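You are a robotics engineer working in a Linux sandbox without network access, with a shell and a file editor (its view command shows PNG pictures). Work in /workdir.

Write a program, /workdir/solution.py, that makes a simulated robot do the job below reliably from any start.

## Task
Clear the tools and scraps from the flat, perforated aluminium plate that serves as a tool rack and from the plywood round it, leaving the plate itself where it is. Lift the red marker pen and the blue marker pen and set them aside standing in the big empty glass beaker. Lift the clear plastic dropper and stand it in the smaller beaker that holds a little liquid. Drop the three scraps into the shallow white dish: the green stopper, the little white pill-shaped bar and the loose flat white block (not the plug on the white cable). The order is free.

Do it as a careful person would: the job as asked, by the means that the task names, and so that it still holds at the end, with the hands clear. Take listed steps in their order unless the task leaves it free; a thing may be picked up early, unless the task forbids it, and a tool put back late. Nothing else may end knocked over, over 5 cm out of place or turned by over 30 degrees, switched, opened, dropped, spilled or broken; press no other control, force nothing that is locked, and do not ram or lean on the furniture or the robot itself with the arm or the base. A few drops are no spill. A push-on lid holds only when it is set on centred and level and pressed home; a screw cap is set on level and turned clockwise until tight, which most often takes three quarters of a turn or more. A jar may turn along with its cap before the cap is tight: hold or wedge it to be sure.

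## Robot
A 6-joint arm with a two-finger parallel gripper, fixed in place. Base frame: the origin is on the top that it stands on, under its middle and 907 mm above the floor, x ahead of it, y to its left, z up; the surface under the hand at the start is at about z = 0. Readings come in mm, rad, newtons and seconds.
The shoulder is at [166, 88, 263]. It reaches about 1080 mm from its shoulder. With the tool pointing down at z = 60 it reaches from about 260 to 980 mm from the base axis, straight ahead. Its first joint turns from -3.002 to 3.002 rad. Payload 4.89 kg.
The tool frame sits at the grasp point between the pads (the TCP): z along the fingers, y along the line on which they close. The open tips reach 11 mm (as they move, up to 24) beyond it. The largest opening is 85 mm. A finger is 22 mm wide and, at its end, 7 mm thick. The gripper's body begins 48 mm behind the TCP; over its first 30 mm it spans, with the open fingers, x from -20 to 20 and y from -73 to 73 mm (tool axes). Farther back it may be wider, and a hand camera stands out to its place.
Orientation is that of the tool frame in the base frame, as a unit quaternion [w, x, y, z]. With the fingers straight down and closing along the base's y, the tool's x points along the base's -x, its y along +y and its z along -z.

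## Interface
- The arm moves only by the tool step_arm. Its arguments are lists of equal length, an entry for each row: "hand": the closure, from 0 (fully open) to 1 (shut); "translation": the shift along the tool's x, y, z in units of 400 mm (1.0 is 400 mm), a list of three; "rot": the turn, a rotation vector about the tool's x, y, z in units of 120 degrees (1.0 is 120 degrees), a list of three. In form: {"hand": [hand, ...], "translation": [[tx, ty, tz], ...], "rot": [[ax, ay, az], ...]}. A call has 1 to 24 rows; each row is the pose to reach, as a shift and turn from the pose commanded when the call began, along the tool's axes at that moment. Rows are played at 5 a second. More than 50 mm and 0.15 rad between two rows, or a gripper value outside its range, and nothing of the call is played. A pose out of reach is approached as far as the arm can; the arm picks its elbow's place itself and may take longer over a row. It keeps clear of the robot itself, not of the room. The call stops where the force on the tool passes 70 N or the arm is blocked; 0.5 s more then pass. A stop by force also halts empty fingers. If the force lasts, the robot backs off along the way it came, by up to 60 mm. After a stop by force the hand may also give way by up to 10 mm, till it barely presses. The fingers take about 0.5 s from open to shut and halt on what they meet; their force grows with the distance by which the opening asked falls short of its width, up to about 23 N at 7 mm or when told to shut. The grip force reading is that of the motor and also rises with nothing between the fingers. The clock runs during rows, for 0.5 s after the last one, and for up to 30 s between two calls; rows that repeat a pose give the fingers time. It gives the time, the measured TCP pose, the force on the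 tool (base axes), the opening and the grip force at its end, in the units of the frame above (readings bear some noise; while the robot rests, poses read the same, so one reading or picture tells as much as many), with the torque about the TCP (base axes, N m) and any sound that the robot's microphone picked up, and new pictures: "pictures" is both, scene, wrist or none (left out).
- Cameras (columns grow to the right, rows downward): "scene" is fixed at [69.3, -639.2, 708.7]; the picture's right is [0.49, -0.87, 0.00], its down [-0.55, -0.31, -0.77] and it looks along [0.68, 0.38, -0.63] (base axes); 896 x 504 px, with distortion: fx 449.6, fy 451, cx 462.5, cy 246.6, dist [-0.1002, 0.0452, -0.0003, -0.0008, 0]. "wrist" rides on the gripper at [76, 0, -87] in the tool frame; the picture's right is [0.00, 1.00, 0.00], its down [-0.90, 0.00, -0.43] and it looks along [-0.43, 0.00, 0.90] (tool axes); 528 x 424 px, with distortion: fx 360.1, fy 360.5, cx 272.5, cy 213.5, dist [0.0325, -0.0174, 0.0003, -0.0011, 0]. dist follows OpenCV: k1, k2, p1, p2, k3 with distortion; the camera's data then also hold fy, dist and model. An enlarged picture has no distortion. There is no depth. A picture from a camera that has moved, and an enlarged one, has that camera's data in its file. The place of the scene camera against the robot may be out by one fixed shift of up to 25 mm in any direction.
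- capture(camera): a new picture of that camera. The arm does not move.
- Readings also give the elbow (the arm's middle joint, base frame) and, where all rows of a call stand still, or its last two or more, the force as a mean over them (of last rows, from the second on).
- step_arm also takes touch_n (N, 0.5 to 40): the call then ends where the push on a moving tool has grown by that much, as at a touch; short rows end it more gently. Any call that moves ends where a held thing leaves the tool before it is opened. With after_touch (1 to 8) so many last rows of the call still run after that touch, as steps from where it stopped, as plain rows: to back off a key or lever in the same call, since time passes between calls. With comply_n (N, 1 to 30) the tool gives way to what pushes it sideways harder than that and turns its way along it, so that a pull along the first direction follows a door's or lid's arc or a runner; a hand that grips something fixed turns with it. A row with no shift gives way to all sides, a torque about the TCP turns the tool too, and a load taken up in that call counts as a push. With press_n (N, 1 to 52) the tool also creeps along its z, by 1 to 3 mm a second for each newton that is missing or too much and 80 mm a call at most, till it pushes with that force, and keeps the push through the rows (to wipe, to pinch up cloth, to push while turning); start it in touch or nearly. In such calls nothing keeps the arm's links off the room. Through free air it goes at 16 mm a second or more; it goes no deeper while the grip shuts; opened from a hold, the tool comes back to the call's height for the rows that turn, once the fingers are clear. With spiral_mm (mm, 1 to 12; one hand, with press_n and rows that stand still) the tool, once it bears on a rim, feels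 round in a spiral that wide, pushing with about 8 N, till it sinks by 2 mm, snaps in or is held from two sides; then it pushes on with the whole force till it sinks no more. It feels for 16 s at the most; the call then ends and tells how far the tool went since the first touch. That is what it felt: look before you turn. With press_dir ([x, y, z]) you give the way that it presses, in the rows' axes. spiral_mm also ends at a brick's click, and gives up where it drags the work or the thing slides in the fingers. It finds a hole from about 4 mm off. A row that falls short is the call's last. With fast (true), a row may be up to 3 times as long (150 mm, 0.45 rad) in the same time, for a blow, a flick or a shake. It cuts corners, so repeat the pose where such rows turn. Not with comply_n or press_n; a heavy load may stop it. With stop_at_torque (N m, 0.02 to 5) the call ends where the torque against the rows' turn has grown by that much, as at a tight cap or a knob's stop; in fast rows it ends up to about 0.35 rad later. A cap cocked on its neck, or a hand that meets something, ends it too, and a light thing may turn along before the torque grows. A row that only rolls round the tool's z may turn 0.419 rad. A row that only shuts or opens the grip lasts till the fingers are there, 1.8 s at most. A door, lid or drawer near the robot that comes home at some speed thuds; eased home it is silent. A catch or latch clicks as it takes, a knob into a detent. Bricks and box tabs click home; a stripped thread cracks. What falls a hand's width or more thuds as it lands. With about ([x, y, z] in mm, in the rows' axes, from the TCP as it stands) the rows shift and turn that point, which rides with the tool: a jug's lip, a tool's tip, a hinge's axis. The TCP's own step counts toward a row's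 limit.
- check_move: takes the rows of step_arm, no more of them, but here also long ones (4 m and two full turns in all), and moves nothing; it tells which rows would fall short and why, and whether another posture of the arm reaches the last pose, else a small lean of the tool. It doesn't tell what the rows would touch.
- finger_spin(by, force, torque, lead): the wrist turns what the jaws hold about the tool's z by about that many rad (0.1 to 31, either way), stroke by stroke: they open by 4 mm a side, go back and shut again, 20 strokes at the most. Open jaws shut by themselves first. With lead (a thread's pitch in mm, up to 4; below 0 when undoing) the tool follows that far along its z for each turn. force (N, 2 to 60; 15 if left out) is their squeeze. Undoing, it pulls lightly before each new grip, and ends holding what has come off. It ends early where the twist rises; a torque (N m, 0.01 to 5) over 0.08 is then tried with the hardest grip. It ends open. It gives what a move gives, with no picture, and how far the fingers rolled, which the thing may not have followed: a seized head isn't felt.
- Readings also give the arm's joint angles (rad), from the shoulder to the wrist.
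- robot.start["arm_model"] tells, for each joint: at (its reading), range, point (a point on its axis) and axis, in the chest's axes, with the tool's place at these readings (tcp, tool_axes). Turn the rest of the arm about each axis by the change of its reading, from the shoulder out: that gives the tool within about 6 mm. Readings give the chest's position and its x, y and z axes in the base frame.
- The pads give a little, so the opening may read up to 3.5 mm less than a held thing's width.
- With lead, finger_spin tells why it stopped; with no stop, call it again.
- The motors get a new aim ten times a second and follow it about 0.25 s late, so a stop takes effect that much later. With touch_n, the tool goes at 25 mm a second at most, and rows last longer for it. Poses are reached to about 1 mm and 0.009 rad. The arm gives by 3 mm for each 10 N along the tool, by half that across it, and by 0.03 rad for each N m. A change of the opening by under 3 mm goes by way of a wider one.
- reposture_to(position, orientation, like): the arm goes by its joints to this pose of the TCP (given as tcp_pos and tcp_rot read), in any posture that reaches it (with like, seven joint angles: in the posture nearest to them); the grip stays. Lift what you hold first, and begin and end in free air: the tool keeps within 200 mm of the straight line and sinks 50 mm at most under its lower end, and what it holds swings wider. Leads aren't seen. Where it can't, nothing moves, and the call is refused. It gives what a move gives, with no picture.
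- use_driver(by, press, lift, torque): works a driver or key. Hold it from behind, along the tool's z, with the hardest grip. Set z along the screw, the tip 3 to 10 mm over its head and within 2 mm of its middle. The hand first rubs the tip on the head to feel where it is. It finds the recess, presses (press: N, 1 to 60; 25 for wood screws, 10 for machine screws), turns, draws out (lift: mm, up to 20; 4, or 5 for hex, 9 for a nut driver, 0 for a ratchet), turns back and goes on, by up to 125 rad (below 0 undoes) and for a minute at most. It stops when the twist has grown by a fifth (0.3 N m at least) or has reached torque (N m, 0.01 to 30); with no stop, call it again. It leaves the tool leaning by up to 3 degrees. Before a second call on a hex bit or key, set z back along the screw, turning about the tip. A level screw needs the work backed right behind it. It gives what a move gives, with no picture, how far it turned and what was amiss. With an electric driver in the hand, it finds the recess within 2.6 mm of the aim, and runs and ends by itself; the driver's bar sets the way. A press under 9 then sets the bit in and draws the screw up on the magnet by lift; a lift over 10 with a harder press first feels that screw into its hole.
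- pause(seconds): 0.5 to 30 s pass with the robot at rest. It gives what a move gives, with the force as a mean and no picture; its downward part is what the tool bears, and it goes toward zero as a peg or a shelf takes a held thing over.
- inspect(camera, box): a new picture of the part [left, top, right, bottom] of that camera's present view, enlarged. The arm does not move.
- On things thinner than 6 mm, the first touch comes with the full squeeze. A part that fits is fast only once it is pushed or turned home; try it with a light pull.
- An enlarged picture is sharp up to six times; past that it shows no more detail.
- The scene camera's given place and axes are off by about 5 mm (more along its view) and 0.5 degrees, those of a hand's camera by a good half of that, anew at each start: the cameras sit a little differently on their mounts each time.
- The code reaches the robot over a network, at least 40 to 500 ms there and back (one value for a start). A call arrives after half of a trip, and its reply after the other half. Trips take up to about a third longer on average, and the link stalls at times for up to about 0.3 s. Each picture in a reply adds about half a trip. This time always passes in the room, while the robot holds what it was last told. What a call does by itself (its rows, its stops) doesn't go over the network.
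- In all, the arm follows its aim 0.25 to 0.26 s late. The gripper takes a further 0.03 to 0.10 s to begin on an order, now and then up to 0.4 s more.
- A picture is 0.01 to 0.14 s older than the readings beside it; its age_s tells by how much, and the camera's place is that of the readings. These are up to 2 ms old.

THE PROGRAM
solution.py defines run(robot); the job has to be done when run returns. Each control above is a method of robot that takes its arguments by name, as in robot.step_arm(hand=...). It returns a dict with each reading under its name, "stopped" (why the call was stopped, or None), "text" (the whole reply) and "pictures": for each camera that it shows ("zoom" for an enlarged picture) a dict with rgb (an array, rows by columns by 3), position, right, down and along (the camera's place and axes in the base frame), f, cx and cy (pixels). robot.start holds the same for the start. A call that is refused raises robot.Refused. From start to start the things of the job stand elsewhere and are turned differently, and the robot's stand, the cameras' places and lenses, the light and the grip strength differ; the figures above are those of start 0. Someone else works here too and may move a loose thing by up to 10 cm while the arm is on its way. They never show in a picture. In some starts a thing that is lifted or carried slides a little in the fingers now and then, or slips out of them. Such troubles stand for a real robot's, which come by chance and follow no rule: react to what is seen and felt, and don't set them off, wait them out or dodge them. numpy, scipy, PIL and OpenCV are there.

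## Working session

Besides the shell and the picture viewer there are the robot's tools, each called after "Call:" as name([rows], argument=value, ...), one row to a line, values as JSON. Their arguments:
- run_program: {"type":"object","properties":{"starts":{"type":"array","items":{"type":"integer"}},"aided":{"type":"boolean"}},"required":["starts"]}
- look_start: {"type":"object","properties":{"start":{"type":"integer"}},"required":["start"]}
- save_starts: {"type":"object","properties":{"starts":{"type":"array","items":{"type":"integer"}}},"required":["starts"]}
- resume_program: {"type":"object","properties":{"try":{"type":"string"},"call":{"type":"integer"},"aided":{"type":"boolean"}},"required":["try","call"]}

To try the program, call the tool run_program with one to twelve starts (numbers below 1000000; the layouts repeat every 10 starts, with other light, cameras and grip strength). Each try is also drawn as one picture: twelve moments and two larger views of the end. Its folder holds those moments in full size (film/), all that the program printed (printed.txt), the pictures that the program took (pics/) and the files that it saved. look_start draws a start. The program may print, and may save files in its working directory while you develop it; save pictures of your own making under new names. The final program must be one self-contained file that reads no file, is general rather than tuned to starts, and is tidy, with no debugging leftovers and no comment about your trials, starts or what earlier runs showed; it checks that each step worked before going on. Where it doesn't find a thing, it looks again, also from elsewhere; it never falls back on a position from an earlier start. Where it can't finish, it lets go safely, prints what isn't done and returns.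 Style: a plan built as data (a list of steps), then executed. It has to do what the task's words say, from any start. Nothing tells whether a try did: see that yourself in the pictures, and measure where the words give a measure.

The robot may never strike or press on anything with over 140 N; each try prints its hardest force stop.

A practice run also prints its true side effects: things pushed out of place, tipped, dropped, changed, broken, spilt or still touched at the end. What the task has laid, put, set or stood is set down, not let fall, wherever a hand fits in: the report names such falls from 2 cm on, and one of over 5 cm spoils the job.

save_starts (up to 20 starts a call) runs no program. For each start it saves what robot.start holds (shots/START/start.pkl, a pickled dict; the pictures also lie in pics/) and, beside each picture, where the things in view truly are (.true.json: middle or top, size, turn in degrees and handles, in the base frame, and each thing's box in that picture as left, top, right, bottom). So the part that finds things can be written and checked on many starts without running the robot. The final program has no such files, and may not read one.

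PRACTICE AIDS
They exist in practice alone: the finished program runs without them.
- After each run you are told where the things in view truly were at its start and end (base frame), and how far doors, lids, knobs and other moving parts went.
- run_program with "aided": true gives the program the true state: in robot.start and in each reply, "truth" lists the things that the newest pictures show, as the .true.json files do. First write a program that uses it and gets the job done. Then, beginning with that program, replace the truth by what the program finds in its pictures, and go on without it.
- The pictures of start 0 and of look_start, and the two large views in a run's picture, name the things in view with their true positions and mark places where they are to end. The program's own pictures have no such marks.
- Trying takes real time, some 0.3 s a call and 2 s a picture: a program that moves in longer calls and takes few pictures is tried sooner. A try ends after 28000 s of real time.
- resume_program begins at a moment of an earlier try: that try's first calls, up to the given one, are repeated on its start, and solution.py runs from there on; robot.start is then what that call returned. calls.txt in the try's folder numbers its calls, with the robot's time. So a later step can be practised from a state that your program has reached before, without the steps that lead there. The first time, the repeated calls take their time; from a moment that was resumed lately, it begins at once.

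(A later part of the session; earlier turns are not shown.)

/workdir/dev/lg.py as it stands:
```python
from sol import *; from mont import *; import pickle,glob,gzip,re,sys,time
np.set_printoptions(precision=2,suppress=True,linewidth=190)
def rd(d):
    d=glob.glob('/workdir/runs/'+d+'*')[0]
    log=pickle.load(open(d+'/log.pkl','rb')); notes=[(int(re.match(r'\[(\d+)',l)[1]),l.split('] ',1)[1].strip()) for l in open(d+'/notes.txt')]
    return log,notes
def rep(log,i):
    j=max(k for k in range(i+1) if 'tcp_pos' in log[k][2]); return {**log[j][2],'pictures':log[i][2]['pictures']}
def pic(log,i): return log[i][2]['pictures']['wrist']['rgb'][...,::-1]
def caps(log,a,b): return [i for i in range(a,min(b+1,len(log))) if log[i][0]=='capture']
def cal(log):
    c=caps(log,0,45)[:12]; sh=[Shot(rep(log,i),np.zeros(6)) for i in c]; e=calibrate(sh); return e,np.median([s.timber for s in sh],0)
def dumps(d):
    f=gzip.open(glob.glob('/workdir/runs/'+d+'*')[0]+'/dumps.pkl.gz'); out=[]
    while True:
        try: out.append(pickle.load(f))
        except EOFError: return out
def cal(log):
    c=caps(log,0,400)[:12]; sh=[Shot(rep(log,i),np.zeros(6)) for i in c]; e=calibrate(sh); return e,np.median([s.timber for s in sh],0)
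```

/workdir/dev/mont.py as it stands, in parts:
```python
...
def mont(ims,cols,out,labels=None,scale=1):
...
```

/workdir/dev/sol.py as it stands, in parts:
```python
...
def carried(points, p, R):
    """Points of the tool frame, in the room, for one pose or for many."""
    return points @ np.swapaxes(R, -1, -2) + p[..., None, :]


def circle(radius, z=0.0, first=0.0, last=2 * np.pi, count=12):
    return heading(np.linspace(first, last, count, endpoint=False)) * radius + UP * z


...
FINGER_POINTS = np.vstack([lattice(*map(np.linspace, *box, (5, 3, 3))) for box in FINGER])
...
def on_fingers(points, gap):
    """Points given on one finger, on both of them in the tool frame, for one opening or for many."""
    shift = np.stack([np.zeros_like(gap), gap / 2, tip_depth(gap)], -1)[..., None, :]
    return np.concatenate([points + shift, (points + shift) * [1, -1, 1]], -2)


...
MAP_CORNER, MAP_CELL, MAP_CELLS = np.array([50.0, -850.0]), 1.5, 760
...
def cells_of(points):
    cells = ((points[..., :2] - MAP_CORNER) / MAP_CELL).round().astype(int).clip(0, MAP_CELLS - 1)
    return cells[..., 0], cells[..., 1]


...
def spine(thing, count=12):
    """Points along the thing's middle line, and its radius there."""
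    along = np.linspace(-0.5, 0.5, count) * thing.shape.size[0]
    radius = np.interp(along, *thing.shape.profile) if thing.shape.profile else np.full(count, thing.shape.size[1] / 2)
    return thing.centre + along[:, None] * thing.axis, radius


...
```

Call:
run_program(starts=[20,22,24,26,27,17,12], aided=true)

```text
start 20: the program ran to its end; ended at 535 s after 351 calls; force stops 0; side effects: none; picture: runs/009_start20/film.png
truly, at the start (base frame, mm): marker pen middle [639.0, -148.0, 19.0], turned 134.0 degrees; lab beaker middle [571.0, -551.0, 48.0], turned -144.0 degrees; marker pen middle [879.0, -305.0, 21.0], turned 42.0 degrees; dropper middle [737.0, -240.0, 9.0], turned 119.0 degrees; small beaker middle [532.0, -457.0, 37.0], turned -46.0 degrees; green tube stopper middle [747.0, -115.0, 10.0], turned -91.0 degrees; weighing boat middle [693.0, -424.0, 10.0], turned -45.0 degrees; white ptfe spacer middle [517.0, -286.0, 4.0], turned 36.0 degrees; large stir bar middle [853.0, -301.0, 16.0], turned -165.0 degrees
truly, at the end (base frame, mm): marker pen middle [575.0, -570.0, 71.0], turned 43.0 degrees; lab beaker middle [571.0, -551.0, 48.0], turned -144.0 degrees; marker pen middle [560.0, -557.0, 68.0], turned 45.0 degrees; dropper middle [527.0, -476.0, 71.0], turned 87.0 degrees; small beaker middle [532.0, -457.0, 37.0], turned -46.0 degrees; green tube stopper middle [668.0, -432.0, 14.0], turned 58.0 degrees; weighing boat middle [693.0, -424.0, 10.0], turned -45.0 degrees; white ptfe spacer middle [710.0, -434.0, 8.0], turned 148.0 degrees; large stir bar middle [687.0, -399.0, 8.0], turned 149.0 degrees; white data connector middle [623.0, -463.0, 4.0], turned -40.0 degrees; white data cable middle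 [695.0, -272.0, 6.0]; aluminum well plate middle [853.0, -279.0, 6.0], turned -45.0 degrees; aluminum vial block middle [516.0, -132.0, 33.0], turned -45.0 degrees; vial cap middle [516.0, -93.0, 65.0], turned -45.0 degrees; white data connector middle [942.0, -103.0, 16.0], turned 27.0 degrees; vial cap middle [504.0, -81.0, 65.0], turned -45.0 degrees

start 22: the program ran to its end; ended at 952 s after 641 calls; force stops 0; side effects: stir bar was dropped, not set down; picture: runs/009_start22/film.png
truly, at the start (base frame, mm): marker pen middle [848.0, -204.0, 21.0], turned 45.0 degrees; lab beaker middle [272.0, -318.0, 48.0], turned 92.0 degrees; marker pen middle [824.0, -336.0, 9.0], turned -102.0 degrees; dropper middle [811.0, -210.0, 7.0], turned 45.0 degrees; small beaker middle [451.0, -572.0, 37.0], turned -56.0 degrees; green tube stopper middle [888.0, -224.0, 22.0], turned -27.0 degrees; weighing boat middle [728.0, -389.0, 10.0], turned -45.0 degrees; white ptfe spacer middle [697.0, -197.0, 4.0], turned -122.0 degrees; large stir bar middle [971.0, -244.0, 4.0], turned -146.0 degrees; vial cap middle [552.0, -58.0, 65.0], turned -45.0 degrees; vial cap middle [539.0, -45.0, 65.0], turned -45.0 degrees; aluminum vial block middle [552.0, -96.0, 33.0], turned -45.0 degrees; sample vial middle [552.0, -58.0, 49.0], turned -45.0 degrees; sample vial middle [539.0, -45.0, 49.0], turned -45.0 degrees; open vial middle [442.0, -3.0, 58.0], turned -45.0 degrees; open vial middle [461.0, 16.0, 58.0], turned -45.0 degrees
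truly, at the end (base frame, mm): marker pen middle [252.0, -317.0, 72.0], turned 97.0 degrees; lab beaker middle [272.0, -318.0, 48.0], turned 92.0 degrees; marker pen middle [273.0, -306.0, 69.0], turned -95.0 degrees; dropper middle [471.0, -566.0, 79.0], turned 8.0 degrees; small beaker middle [451.0, -572.0, 37.0], turned -56.0 degrees; green tube stopper middle [701.0, -398.0, 14.0], turned -118.0 degrees; weighing boat middle [728.0, -389.0, 10.0], turned -45.0 degrees; white ptfe spacer middle [745.0, -400.0, 8.0], turned 152.0 degrees; large stir bar middle [790.0, -347.0, 5.0], turned -24.0 degrees; vial cap middle [552.0, -58.0, 65.0], turned -45.0 degrees; vial cap middle [539.0, -45.0, 65.0], turned -45.0 degrees; aluminum vial block middle [552.0, -96.0, 33.0], turned -45.0 degrees; sample vial middle [552.0, -58.0, 49.0], turned -45.0 degrees; sample vial middle [539.0, -45.0, 49.0], turned -45.0 degrees; open vial middle [442.0, -3.0, 58.0], turned -45.0 degrees; open vial middle [461.0, 16.0, 58.0], turned -45.0 degrees
Not done: the bar is not seen in the dish (the bar was not found).

start 24: the program ran to its end; ended at 492 s after 304 calls; force stops 0; side effects: none; picture: runs/009_start24/film.png
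truly, at the start (base frame, mm): marker pen middle [822.0, -172.0, 18.0], turned -107.0 degrees; lab beaker middle [360.0, -381.0, 48.0], turned -17.0 degrees; marker pen middle [915.0, -342.0, 21.0], turned 45.0 degrees; dropper middle [682.0, -264.0, 7.0], turned -62.0 degrees; small beaker middle [393.0, -544.0, 37.0], turned -46.0 degrees; green tube stopper middle [837.0, -409.0, 10.0], turned -164.0 degrees; weighing boat middle [728.0, -460.0, 10.0], turned -45.0 degrees; white ptfe spacer middle [592.0, -337.0, 4.0], turned 145.0 degrees; large stir bar middle [811.0, -374.0, 4.0], turned 68.0 degrees
truly, at the end (base frame, mm): marker pen middle [360.0, -363.0, 72.0], turned -163.0 degrees; lab beaker middle [360.0, -381.0, 48.0], turned -17.0 degrees; marker pen middle [356.0, -391.0, 68.0], turned 34.0 degrees; dropper middle [408.0, -534.0, 72.0], turned -142.0 degrees; small beaker middle [393.0, -545.0, 37.0], turned -46.0 degrees; green tube stopper middle [702.0, -465.0, 14.0], turned -122.0 degrees; weighing boat middle [728.0, -460.0, 10.0], turned -45.0 degrees; white ptfe spacer middle [745.0, -470.0, 8.0], turned 148.0 degrees; large stir bar middle [723.0, -434.0, 8.0], turned 148.0 degrees; white data connector middle [659.0, -498.0, 4.0], turned -40.0 degrees; white data cable middle [731.0, -308.0, 6.0]; aluminum well plate middle [888.0, -314.0, 6.0], turned -45.0 degrees; white data connector middle [978.0, -138.0, 16.0], turned 30.0 degrees

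start 26: the program ran to its end; ended at 498 s after 284 calls; force stops 0; side effects: none; picture: runs/009_start26/film.png
truly, at the start (base frame, mm): marker pen middle [705.0, -124.0, 9.0], turned -120.0 degrees; lab beaker middle [230.0, -326.0, 48.0], turned -4.0 degrees; marker pen middle [879.0, -306.0, 21.0], turned 45.0 degrees; dropper middle [672.0, -214.0, 7.0], turned -43.0 degrees; small beaker middle [484.0, -628.0, 37.0], turned 175.0 degrees; green tube stopper middle [863.0, -240.0, 22.0], turned -45.0 degrees; weighing boat middle [693.0, -424.0, 10.0], turned -45.0 degrees; white ptfe spacer middle [643.0, -241.0, 4.0], turned -38.0 degrees; large stir bar middle [855.0, -369.0, 4.0], turned 92.0 degrees; vial cap middle [517.0, -93.0, 65.0], turned -45.0 degrees; vial cap middle [504.0, -80.0, 65.0], turned -45.0 degrees; sample vial middle [517.0, -93.0, 49.0], turned -45.0 degrees; sample vial middle [504.0, -80.0, 49.0], turned -45.0 degrees; aluminum vial block middle [516.0, -131.0, 33.0], turned -45.0 degrees; open vial middle [407.0, -38.0, 58.0], turned -45.0 degrees; open vial middle [426.0, -19.0, 58.0], turned -45.0 degrees
truly, at the end (base frame, mm): dropper middle [490.0, -610.0, 72.0], turned -103.0 degrees; small beaker middle [484.0, -628.0, 37.0], turned 175.0 degrees; green tube stopper middle [668.0, -432.0, 14.0], turned -121.0 degrees; weighing boat middle [693.0, -424.0, 10.0], turned -45.0 degrees; white ptfe spacer middle [710.0, -435.0, 8.0], turned -32.0 degrees; large stir bar middle [685.0, -399.0, 8.0], turned 148.0 degrees; white data connector middle [623.0, -463.0, 4.0], turned -40.0 degrees

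start 27: the program ran to its end; ended at 471 s after 284 calls; force stops 0; side effects: none; picture: runs/009_start27/film.png
truly, at the start (base frame, mm): marker pen middle [589.0, -227.0, 9.0], turned -13.0 degrees; lab beaker middle [308.0, -339.0, 48.0], turned -177.0 degrees; marker pen middle [839.0, -331.0, 15.0], turned -114.0 degrees; dropper middle [731.0, -132.0, 3.0], turned 71.0 degrees; small beaker middle [522.0, -380.0, 37.0], turned 22.0 degrees; green tube stopper middle [871.0, -231.0, 22.0], turned 168.0 degrees; weighing boat middle [728.0, -389.0, 10.0], turned -45.0 degrees; white ptfe spacer middle [790.0, -123.0, 4.0], turned -121.0 degrees
truly, at the end (base frame, mm): marker pen middle [324.0, -347.0, 72.0], turned 97.0 degrees; lab beaker middle [308.0, -339.0, 48.0], turned -177.0 degrees; marker pen middle [308.0, -327.0, 69.0], turned -101.0 degrees; dropper middle [508.0, -397.0, 70.0], turned 49.0 degrees; small beaker middle [522.0, -380.0, 37.0], turned 22.0 degrees; green tube stopper middle [703.0, -397.0, 14.0], turned 62.0 degrees; weighing boat middle [728.0, -389.0, 10.0], turned -45.0 degrees; white ptfe spacer middle [745.0, -398.0, 8.0], turned 152.0 degrees; large stir bar middle [722.0, -364.0, 8.0], turned 150.0 degrees; white data connector middle [659.0, -427.0, 4.0], turned -40.0 degrees; white data cable middle [731.0, -237.0, 6.0]; aluminum vial block middle [552.0, -96.0, 33.0], turned -45.0 degrees; screw middle [796.0, -168.0, 5.0], turned -25.0 degrees; open vial middle [442.0, -3.0, 58.0], turned -45.0 degrees

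start 17: the program ran to its end; ended at 521 s after 305 calls; force stops 0; side effects: none; picture: runs/009_start17/film.png
truly, at the start (base frame, mm): marker pen middle [589.0, -227.0, 9.0], turned -13.0 degrees; lab beaker middle [308.0, -339.0, 48.0], turned -177.0 degrees; marker pen middle [839.0, -331.0, 15.0], turned -114.0 degrees; dropper middle [731.0, -132.0, 3.0], turned 71.0 degrees; small beaker middle [522.0, -380.0, 37.0], turned 22.0 degrees; green tube stopper middle [871.0, -230.0, 22.0], turned 168.0 degrees; weighing boat middle [728.0, -389.0, 10.0], turned -45.0 degrees; white ptfe spacer middle [790.0, -123.0, 4.0], turned -121.0 degrees; large stir bar middle [818.0, -254.0, 4.0], turned -145.0 degrees; vial cap middle [552.0, -58.0, 65.0], turned -45.0 degrees; aluminum vial block middle [552.0, -96.0, 33.0], turned -45.0 degrees; vial cap middle [539.0, -45.0, 65.0], turned -45.0 degrees; sample vial middle [552.0, -58.0, 49.0], turned -45.0 degrees; open vial middle [442.0, -3.0, 58.0], turned -45.0 degrees; sample vial middle [539.0, -45.0, 49.0], turned -45.0 degrees; white data connector middle [659.0, -427.0, 4.0], turned -40.0 degrees
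truly, at the end (base frame, mm): marker pen middle [296.0, -340.0, 68.0], turned 5.0 degrees; lab beaker middle [308.0, -339.0, 48.0], turned -177.0 degrees; marker pen middle [309.0, -359.0, 72.0], turned -169.0 degrees; dropper middle [509.0, -397.0, 70.0], turned 48.0 degrees; small beaker middle [522.0, -380.0, 37.0], turned 22.0 degrees; green tube stopper middle [703.0, -397.0, 14.0], turned -118.0 degrees; weighing boat middle [729.0, -389.0, 10.0], turned -45.0 degrees; white ptfe spacer middle [746.0, -398.0, 8.0], turned 152.0 degrees; large stir bar middle [721.0, -364.0, 8.0], turned 151.0 degrees; white data connector middle [659.0, -427.0, 4.0], turned -40.0 degrees

start 12: the program ran to its end; ended at 484 s after 317 calls; force stops 0; side effects: none; picture: runs/009_start12/film.png
truly, at the start (base frame, mm): marker pen middle [848.0, -205.0, 21.0], turned 45.0 degrees; lab beaker middle [272.0, -318.0, 48.0], turned 92.0 degrees; marker pen middle [824.0, -336.0, 9.0], turned -102.0 degrees; dropper middle [811.0, -210.0, 7.0], turned 45.0 degrees; small beaker middle [450.0, -572.0, 37.0], turned -56.0 degrees; green tube stopper middle [887.0, -224.0, 22.0], turned -27.0 degrees; weighing boat middle [728.0, -389.0, 10.0], turned -45.0 degrees; white ptfe spacer middle [697.0, -198.0, 4.0], turned -122.0 degrees; large stir bar middle [971.0, -244.0, 4.0], turned -146.0 degrees
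truly, at the end (base frame, mm): marker pen middle [290.0, -322.0, 72.0], turned 77.0 degrees; lab beaker middle [272.0, -318.0, 48.0], turned 92.0 degrees; marker pen middle [270.0, -302.0, 70.0], turned -93.0 degrees; dropper middle [435.0, -582.0, 72.0], turned 31.0 degrees; small beaker middle [450.0, -572.0, 37.0], turned -56.0 degrees; green tube stopper middle [703.0, -398.0, 14.0], turned -118.0 degrees; weighing boat middle [728.0, -389.0, 10.0], turned -45.0 degrees; white ptfe spacer middle [745.0, -398.0, 8.0], turned 152.0 degrees; large stir bar middle [722.0, -364.0, 8.0], turned 156.0 degrees; white data connector middle [659.0, -427.0, 4.0], turned -40.0 degrees; white data cable middle [731.0, -237.0, 6.0]; aluminum well plate middle [888.0, -244.0, 6.0], turned -45.0 degrees; aluminum vial block middle [552.0, -96.0, 33.0], turned -45.0 degrees; white data connector middle [978.0, -68.0, 16.0], turned 30.0 degrees
```

```bash
cd /workdir/runs; grep -E "bar|SETBACK|STOP|SHORT|CHECK|route" 009_start22/notes.txt | cut -c1-230 | head -60; grep -n -A12 "grasp bar" 009_start22/notes.txt | sed -n '14,40p' | cut -c1-200
```

```text
[29 43s] find bar [(array([ 970., -243.,    4.]), 0.89), (array([976., -64.,  14.]), 0.6), (array([ 569., -332.,    4.]), 0.55)]
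[64 130s] confirm bar (array([ 695., -413.,   34.]), array([0.06, 1.  , 0.  ]), 0.49, 0.26)
[99 178s] confirm bar (array([ 729., -394.,   13.]), array([ 0.47,  0.88, -0.  ]), 0.49, 0.34)
[109 189s] examine bar [ 969.4 -243.     5.1] [0.82 0.57 0.  ] 0.95 0.86
[109 189s] grasp bar [ 962.9 -249.7   26.6] [0.7  0.55 0.46] [ 0.36  0.29 -0.89] gap 21.3 sink 2.2 cost 8.1 (-10, 10, 8.5, False, 0, 0.0, 0.0)
[109 189s] SETBACK bar there is too little room for the fingers
[270 430s] examine bar [ 969.3 -243.3    5.2] [0.83 0.56 0.  ] 0.95 0.88
[270 430s] grasp bar [ 966.9 -248.7   27.8] [-0.81 -0.48 -0.34] [ 0.21  0.29 -0.93] gap 21.8 sink 3.2 cost 12.3 (-10, 10, 8.5, False, 0, 0.0, 0.0)
[270 430s] SETBACK bar there is too little room for the fingers
[281 441s] examine bar [ 969.3 -243.3    5.3] [0.83 0.56 0.  ] 0.95 0.92
[281 441s] grasp bar [ 965.5 -246.1   27.1] [-0.73 -0.5  -0.45] [ 0.37  0.26 -0.89] gap 18.2 sink 2.3 cost 9.8 (-10, 10, 8.5, False, 0, 0.0, 0.0)
[285 448s] hover bar [-1.4 -0.5  0.7] 0.99 of 0.95 gap 17.8
[293 462s]   STOPPED stopped in row 10: the held thing left the tool; the commanded pose is now the measured one
[293 462s] SETBACK bar it slipped out of the fingers
[297 464s] confirm bar (array([ 692., -409.,   49.]), array([-0.17,  0.99, -0.  ]), 0.55, 0.4)
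[307 475s] examine bar [ 802.1 -336.7    2.8] [0.98 0.19 0.  ] 0.14 0.14
[316 483s] find bar [(array([ 660., -427.,   10.]), 0.53), (array([ 783., -190.,    4.]), 0.26), (array([ 722., -221.,    4.]), 0.24)]
[345 529s] find bar [(array([975., -65.,  16.]), 0.6), (array([ 569., -330.,    4.]), 0.56), (array([ 569., -332.,    4.]), 0.54)]
[374 574s] find bar [(array([ 570., -326.,    4.]), 0.58), (array([976., -67.,  15.]), 0.55), (array([ 569., -333.,    4.]), 0.52)]
[374 574s] SETBACK bar the bar was not found
[378 581s] confirm bar (array([ 752., -411.,   -4.]), array([-0.89,  0.46, -0.  ]), 0.42, 0.29)
[388 592s] examine bar [ 799.8 -343.6    4.2] [ 0.33  0.94 -0.  ] 0.3 0.17
[397 602s] find bar [(array([ 789., -347.,    6.]), 0.7), (array([ 659., -427.,    9.]), 0.52), (array([ 722., -221.,    4.]), 0.31)]
[406 611s] examine bar [ 789.4 -347.2    5.5] [-0.91  0.42  0.  ] 0.75 0.62
[406 611s] SETBACK bar it does not show clearly
[417 622s] examine bar [ 789.5 -347.     4.2] [-0.91  0.42 -0.  ] 0.76 0.64
[426 631s] find bar [(array([ 659., -425.,   13.]), 0.5), (array([ 799., -181.,    4.]), 0.34), (array([ 747., -208.,    4.]), 0.26)]
[455 676s] find bar [(array([975., -66.,  16.]), 0.63), (array([ 569., -329.,    4.]), 0.56), (array([ 570., -327.,    4.]), 0.56)]
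[484 721s] find bar [(array([ 570., -328.,    4.]), 0.58), (array([ 656., -426.,    5.]), 0.54), (array([975., -68.,  16.]), 0.53)]
[484 721s] SETBACK bar the bar was not found
[495 734s] examine bar [ 789.4 -347.2    5.6] [-0.91  0.42  0.  ] 0.76 0.64
[504 744s] find bar [(array([ 658., -427.,    8.]), 0.46), (array([ 635., -408.,    5.]), 0.33), (array([ 753., -205.,    5.]), 0.27)]
[533 788s] find bar [(array([975., -66.,  16.]), 0.6), (array([ 569., -329.,    4.]), 0.59), (array([ 568., -334.,    4.]), 0.52)]
[562 834s] find bar [(array([ 570., -328.,    5.]), 0.59), (array([976., -67.,  14.]), 0.53), (array([ 656., -426.,    5.]), 0.47)]
[562 834s] SETBACK bar the bar was not found
[573 848s] examine bar [ 789.4 -347.3    4.2] [-0.91  0.42  0.  ] 0.74 0.61
[582 857s] find bar [(array([ 660., -427.,   10.]), 0.51), (array([ 634., -408.,    4.]), 0.45), (array([ 722., -221.,    4.]), 0.33)]
[611 903s] find bar [(array([ 570., -327.,    4.]), 0.59), (array([ 569., -329.,    4.]), 0.56), (array([977., -65.,  14.]), 0.56)]
[640 948s] find bar [(array([ 570., -326.,    4.]), 0.59), (array([976., -69.,  16.]), 0.56), (array([ 569., -334.,    4.]), 0.51)]
[640 948s] SETBACK bar the bar was not found
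[641 952s] PRINT Not done: the bar is not seen in the dish (the bar was not found).
--
76:[270 430s] grasp bar [ 966.9 -248.7   27.8] [-0.81 -0.48 -0.34] [ 0.21  0.29 -0.93] gap 21.8 sink 3.2 cost 12.3 (-10, 10, 8.5, False, 0, 0.0, 0.0)
77-[270 430s] SETBACK bar there is too little room for the fingers
78-[281 441s] examine bar [ 969.3 -243.3    5.3] [0.83 0.56 0.  ] 0.95 0.92
79:[281 441s] grasp bar [ 965.5 -246.1   27.1] [-0.73 -0.5  -0.45] [ 0.37  0.26 -0.89] gap 18.2 sink 2.3 cost 9.8 (-10, 10, 8.5, False, 0, 0.0, 0.0)
80-[285 448s] hover bar [-1.4 -0.5  0.7] 0.99 of 0.95 gap 17.8
81-[287 453s] lowered 0.8 True [0.0, -0.3, 0.3] 17.8
82-[289 455s] shut 7.8 29.7 [0.7, 0.6, -0.8] tipz 3.6
83-[293 462s]   STOPPED stopped in row 10: the held thing left the tool; the commanded pose is now the measured one
84-[293 462s] SETBACK bar it slipped out of the fingers
85-[297 464s] sight dish [ 726.7 -388.8    9.5] [-0.2 -0.7  0. ] 0.71
86-[297 464s] confirm stopper (array([ 700., -398.,   16.]), array([-0.88,  0.47, -0.  ]), 0.83, 0.82)
87-[297 464s] confirm block (array([ 745., -400.,    4.]), array([-0.88,  0.47, -0.  ]), 0.81, 0.8)
88-[297 464s] confirm bar (array([ 692., -409.,   49.]), array([-0.17,  0.99, -0.  ]), 0.55, 0.4)
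89-[307 475s] examine bar [ 802.1 -336.7    2.8] [0.98 0.19 0.  ] 0.14 0.14
90-[316 483s] find bar [(array([ 660., -427.,   10.]), 0.53), (array([ 783., -190.,    4.]), 0.26), (array([ 722., -221.,    4.]), 0.24)]
91-[345 529s] find bar [(array([975., -65.,  16.]), 0.6), (array([ 569., -330.,    4.]), 0.56), (array([ 569., -332.,    4.]), 0.54)]
```

```bash
cd /workdir/runs && for s in 12 17 20 24 26 27; do echo == $s; grep -E "SETBACK|STOP|SHORT|CHECK|route|unreach" 009_start$s/notes.txt | cut -c1-170; done; grep -h hover 009*/notes.txt | awk '{print $(NF-4)/$(NF-2)}' | sort -n | head -8 | tr '\n' ' '; echo; grep -h "over beaker" 009*/notes.txt | awk '{print $NF}' | tr '\n' ' '; grep -h "over dish" 009*/notes.txt | awk '{print $NF}' | tr '\n' ' '
```

```text
== 12
[109 188s] SETBACK bar there is too little room for the fingers
[281 436s] SETBACK bar there is too little room for the fingers
== 17
[153 289s]   STOPPED stopped in row 9: the held thing left the tool; the commanded pose is now the measured one
[153 289s] SETBACK blue pen it slipped out of the fingers
== 20
[83 161s] SETBACK block the fingers did not close on it
[112 194s] SETBACK bar it does not show clearly
== 24
[48 105s] SETBACK stopper the fingers did not close on it
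== 26
== 27
0.711111 0.786517 0.855556 0.877778 0.88764 0.909091 0.922222 0.922222 
0.35 0.35 0.35 0.35 0.35 0.36 0.35 0.35 0.35 0.35 0.35 0.35 0.47 0.35 0.35 0.35 0.35 0.35 0.35 0.35 0.35 0.35 0.61 0.6 0.62 0.64 0.63 0.59 0.64 0.64 0.63 0.64 0.63 0.62 0.63 0.6 0.62 0.58 0.58 0.61 0.62 0.57 
```

```bash
cd /workdir/dev && cat > t8.py <<'E'
from lg import *
log,notes=rd('009_start22')
ims=[pic(log,c) for c in caps(log,0,406)[-3:]]+[pic(log,c) for c in caps(log,0,285)[-3:]]
mont(ims,3,'m0.png')
print(log[293][2]['text'])
E
python t8.py; cd ../runs; sed -n '/grasp block/,+12p' 009_start20/notes.txt | cut -c1-200 | head -42; sed -n '/grasp stopper/,+5p' 009_start24/notes.txt | cut -c1-200 | head -16; sed -n '/grasp blue/,+8p' 009_start17/notes.txt | cut -c1-200 | head -26
```

```text
clock: 461.6
tcp_pos: [816.0, -322.7, 171.6]
tcp_rot: [0.025, -0.272, 0.961, -0.041]
contact_force: [0.2, 0.4, 0.1]
moment: [-0.04, 0.02, 0.01]
finger_gap: 0.1
finger_force: 23.4
joint angles: [-0.562, 0.86, 0.0, 1.068, 2.023, 1.587, -1.115]
elbow: [332.7, -165.4, 538.1]
joints allow a turn about the tool's z of: [4.189, -1.92]
chest position: [0.1, -0.1, 263.2]
chest axes: [[1.0, -0.0001, 0.0], [0.0001, 1.0, 0.0], [0.0, 0.0, 1.0]]
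heard: thud
stopped in row 10: the held thing left the tool; the commanded pose is now the measured one
[74 140s] grasp block [ 516.1 -285.9   28.3] [-0.8  -0.59  0.  ] [-0. -0. -1.] gap 33.0 sink 5.7 cost 0.0 (-16.0, 16.0, 20, False, 0, 0.0, 0.0)
[78 150s] hover block [-0.4 -0.2 -0. ] 0.98 of 0.95 gap 32.8
[80 156s] lowered -3.0 True [0.9, -0.3, -0.1] 32.8
[82 159s] shut 0.4 36.6 [-0.1, 0.4, 0.5] tipz -0.0
[83 161s] SETBACK block the fingers did not close on it
[94 175s] examine bar [ 851.6 -301.9   17.4] [0.96 0.28 0.  ] 0.87 0.76
[103 186s] find bar [(array([ 852., -301.,   17.]), 0.68), (array([ 803., -184.,    6.]), 0.33), (array([ 751., -224.,    5.]), 0.29)]
[112 194s] examine bar [ 851.8 -301.8   16.5] [ 0.96  0.28 -0.  ] 0.83 0.68
[112 194s] SETBACK bar it does not show clearly
[123 208s] examine blue pen [ 877.8 -304.5   20.2] [-0.74 -0.67  0.01] 0.88 0.74
[123 208s] grasp blue pen [ 835.8 -342.    43.4] [-0.71 -0.64 -0.28] [ 0.21  0.18 -0.96] gap 29.7 sink 4.7 cost 0.4 (30, 54, 16.6, False, -1, 0.0, 0.28)
[127 216s] hover blue pen [ 0.5 -0.1 -0.1] 0.89 of 0.88 gap 29.5
[129 222s] lowered -3.8 False [-0.2, -0.3, -1.2] 29.5
[290 432s] grasp block [ 449.6 -313.6   28.6] [ 0.56  0.83 -0.  ] [ 0. -0. -1.] gap 33.0 sink 5.7 cost 0.0 (-16.0, 16.0, 20, False, 0, 0.0, 0.0)
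[295 444s] hover block [ 1.3  0.5 -0. ] 0.98 of 0.95 gap 33.7
[297 449s] lowered -3.6 True [0.4, 0.5, 0.4] 33.7
[299 452s] shut 20.2 44.9 [0.1, -0.2, 0.3] tipz -0.0
[304 459s] sight dish [ 692.8 -424.2    9.5] [0.5 0.4 0. ] 0.73
[307 464s] over dish [-0.6  0.5  0. ] 0.64
[309 469s] lowered 0.5 True [-0.3, 0.3, 1.3] 20.2
[316 477s] sight dish [ 692.1 -424.1    9.5] [-0.7  0.1  0. ] 0.77
[316 477s] confirm stopper (array([ 667., -431.,   14.]), array([-0.86,  0.51,  0.  ]), 0.83, 0.82)
[316 477s] confirm block (array([ 710., -435.,    3.]), array([-0.85,  0.52, -0.  ]), 0.78, 0.77)
[316 477s] confirm bar (array([ 655., -445.,   24.]), array([-0.04,  1.  ,  0.  ]), 0.47, 0.23)
[326 489s] examine bar [ 852.3 -301.2   16.1] [0.97 0.26 0.  ] 0.88 0.78
[326 489s] grasp bar [ 850.  -301.5   40.3] [-0.96 -0.26 -0.07] [ 0.07  0.   -1.  ] gap 21.5 sink 5.3 cost 0.5 (-10, 10, 8.5, False, 0, 0.0, 0.0)
[39 85s] grasp stopper [ 837.  -409.8   38.5] [-0.28  0.96 -0.02] [ 0.01 -0.01 -1.  ] gap 26.2 sink 6.9 cost 0.8 (-9.200000000000001, 9.200000000000001, 13, False, 0, 0.0, 0.0)
[43 96s] hover stopper [ 0.5  0.2 -0. ] 0.91 of 0.88 gap 25.7
[45 100s] lowered 5.3 True [-0.3, -0.1, -0.3] 25.7
[47 104s] shut 0.1 32.8 [-0.1, 0.0, -0.1] tipz 17.0
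[48 105s] SETBACK stopper the fingers did not close on it
[59 115s] examine block [ 592.9 -337.     4. ] [-0.82  0.57 -0.  ] 0.95 0.95
[280 454s] grasp stopper [ 826.2 -437.2   38.6] [-0.33  0.95 -0.01] [-0.01 -0.01 -1.  ] gap 25.2 sink 6.9 cost 1.4 (-9.200000000000001, 9.200000000000001, 13, False, 0, 0.0, 0.0)
[284 462s] hover stopper [ 0.1  0.1 -0. ] 0.91 of 0.88 gap 25.1
[286 468s] lowered -3.7 False [-1.0, 0.7, -0.2] 25.1
[287 470s] shut 13.9 38.0 [-0.4, 0.2, 1.0] tipz 7.2
[292 476s] sight dish [ 728.5 -459.4    9.5] [0.2 0.1 0. ] 0.71
[295 478s] over dish [-0.9 -0.1  0. ] 0.6
[144 266s] grasp blue pen [ 861.9 -282.3   43.8] [ 0.41  0.9  -0.17] [-0.05 -0.16 -0.99] gap 29.8 sink 4.8 cost 0.5 (30, 54, 16.6, False, -1, 0.0, 0.28)
[148 277s] hover blue pen [0.6 0.1 0.2] 0.83 of 0.9 gap 29.5
[150 283s] lowered -4.3 False [0.5, 0.0, 0.8] 29.5
[151 285s] shut 16.6 31.3 [0.6, 0.8, -1.0] tipz 12.6
[153 289s]   STOPPED stopped in row 9: the held thing left the tool; the commanded pose is now the measured one
[153 289s] SETBACK blue pen it slipped out of the fingers
[164 300s] examine red pen [ 589.4 -226.1    8.2] [-0.97  0.23  0.01] 0.89 0.79
[164 300s] grasp red pen [ 534.9 -213.5   31.4] [-0.94  0.22 -0.27] [ 0.27 -0.06 -0.96] gap 29.6 sink 4.8 cost 0.0 (30, 54, 16.6, False, -1, 0.0, 0.28)
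[168 308s] hover red pen [ 0.3  0.  -0.1] 0.87 of 0.89 gap 30.0
[263 445s] grasp blue pen [ 862.7 -277.7   44.3] [ 0.4   0.9  -0.17] [-0.05 -0.16 -0.99] gap 29.8 sink 4.8 cost 0.5 (30, 54, 16.6, False, -1, 0.0, 0.28)
[268 458s] hover blue pen [ 0.6 -0.4  0.2] 0.83 of 0.9 gap 30.3
[270 464s] lowered -4.4 False [-0.2, -0.4, 0.2] 30.3
[271 467s] shut 16.7 31.1 [0.7, -0.5, -0.8] tipz 13.1
[277 478s] sight big beaker [ 307.  -338.1   47.5] [0.  0.2 0. ] 0.84
[277 478s] in hand [-48.5  -0.   32.3] [ 0.96  0.   -0.27] -> [-48.8  -0.1  32.8] [ 0.96  0.   -0.29] 0.61
[277 478s] placing [[ 316. -343.  284.] [ 316. -343.  213.] [ 316. -354.  194.] [ 320. -354.  129.]] [-0.9  -0.26 -0.34] [-0.05 -0.01  1.  ] 4.0
[288 491s] over beaker [ 1.1 -1.   0. ] 0.35
[288 491s] in hand [-48.8  -0.1  32.8] [ 0.96  0.   -0.29] -> [-49.1  -1.3  32.2] [ 0.96  0.02 -0.28] 0.43
```

View /workdir/dev/m0.png

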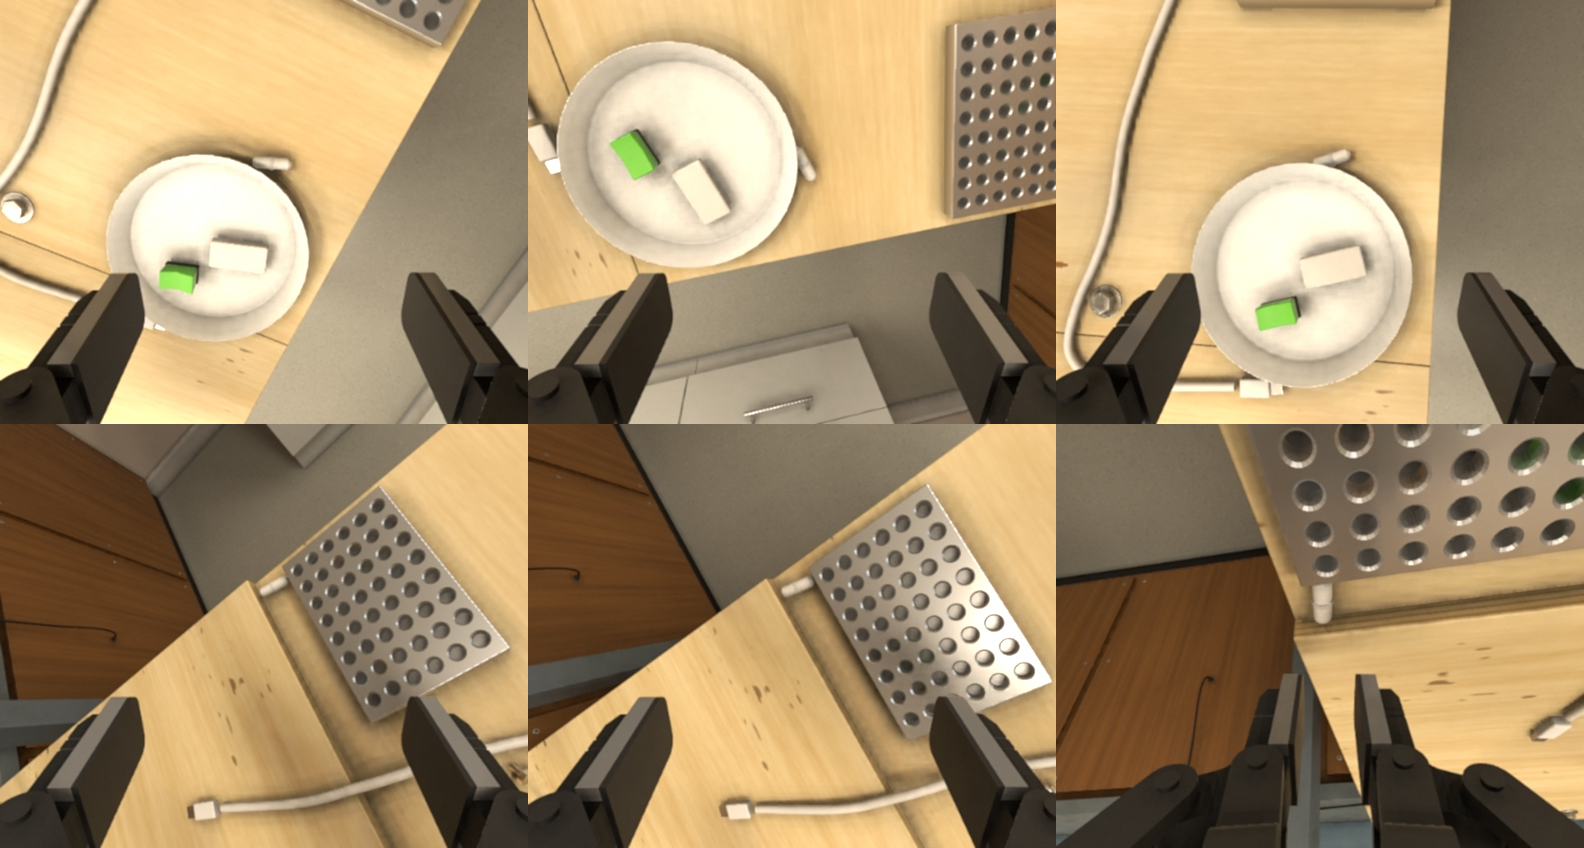

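```bash
cd /workdir/dev && grep -A4 "grasp bar" ../runs/009_start12/notes.txt | tail -5 | cut -c1-200; cat > t8.py <<'E'
from lg import *
ims=[]
for d in ('009_start22','009_start12'):
  for e in dumps(d):
    if e[1]=='grasp' and e[2].name=='bar':
        _,_,th,ground,oth,g=e; i,j=cells_of(th.centre); W=30
        im=cv2.applyColorMap(np.uint8(np.clip(ground[i-W:i+W,j-W:j+W]*12+30,0,255)),cv2.COLORMAP_JET); im=cv2.resize(im,None,fx=8,fy=8,interpolation=0)
        px=lambda P:np.int32(((P[...,:2]-MAP_CORNER)/MAP_CELL-[i-W-.5,j-W-.5])[...,::-1]*8)
        for P in carried(on_fingers(FINGER_POINTS[:45],g.gap),g.p,g.R):
            if P[2]<16: cv2.circle(im,tuple(px(P)),2,(255,255,255),-1)
        cv2.polylines(im,[px(spine(th)[0])],False,(0,0,0),2)
        c=np.array([888,-244.]);u=np.array([.707,-.707]);v=np.array([.707,.707])
        cv2.polylines(im,[px(np.array([c+a*64*u+b*43*v for a,b in((1,1),(1,-1),(-1,-1),(-1,1))]))],True,(0,0,0),1)
        ims.append(im)
mont(ims,3,'m0.png')
ims=[]
for d in ['007_start10','007_start11','007_start14','007_start16']:
    log,notes=rd(d)
    for i,t in notes:
        if t.startswith('stood'): ims.append(pic(log,caps(log,i+1,i+8)[0]))
mont(ims[:9],3,'m1.png')
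E
python t8.py
```

```text
[292 446s] grasp bar [ 967.9 -250.2   27.8] [-0.82 -0.44 -0.35] [ 0.23  0.3  -0.92] gap 21.5 sink 3.0 cost 14.2 (-10, 10, 8.5, False, 0, 0.0, 0.0)
[296 453s] hover bar [-1.3 -0.5  0.4] 0.97 of 0.94 gap 20.9
[298 458s] lowered 0.1 True [-0.7, 0.2, 0.7] 20.9
[300 462s] shut 7.3 22.9 [0.5, 0.6, 0.3] tipz 1.5
[305 468s] sight dish [ 727.3 -389.4    9.5] [-0.2 -0.1  0. ] 0.66
```

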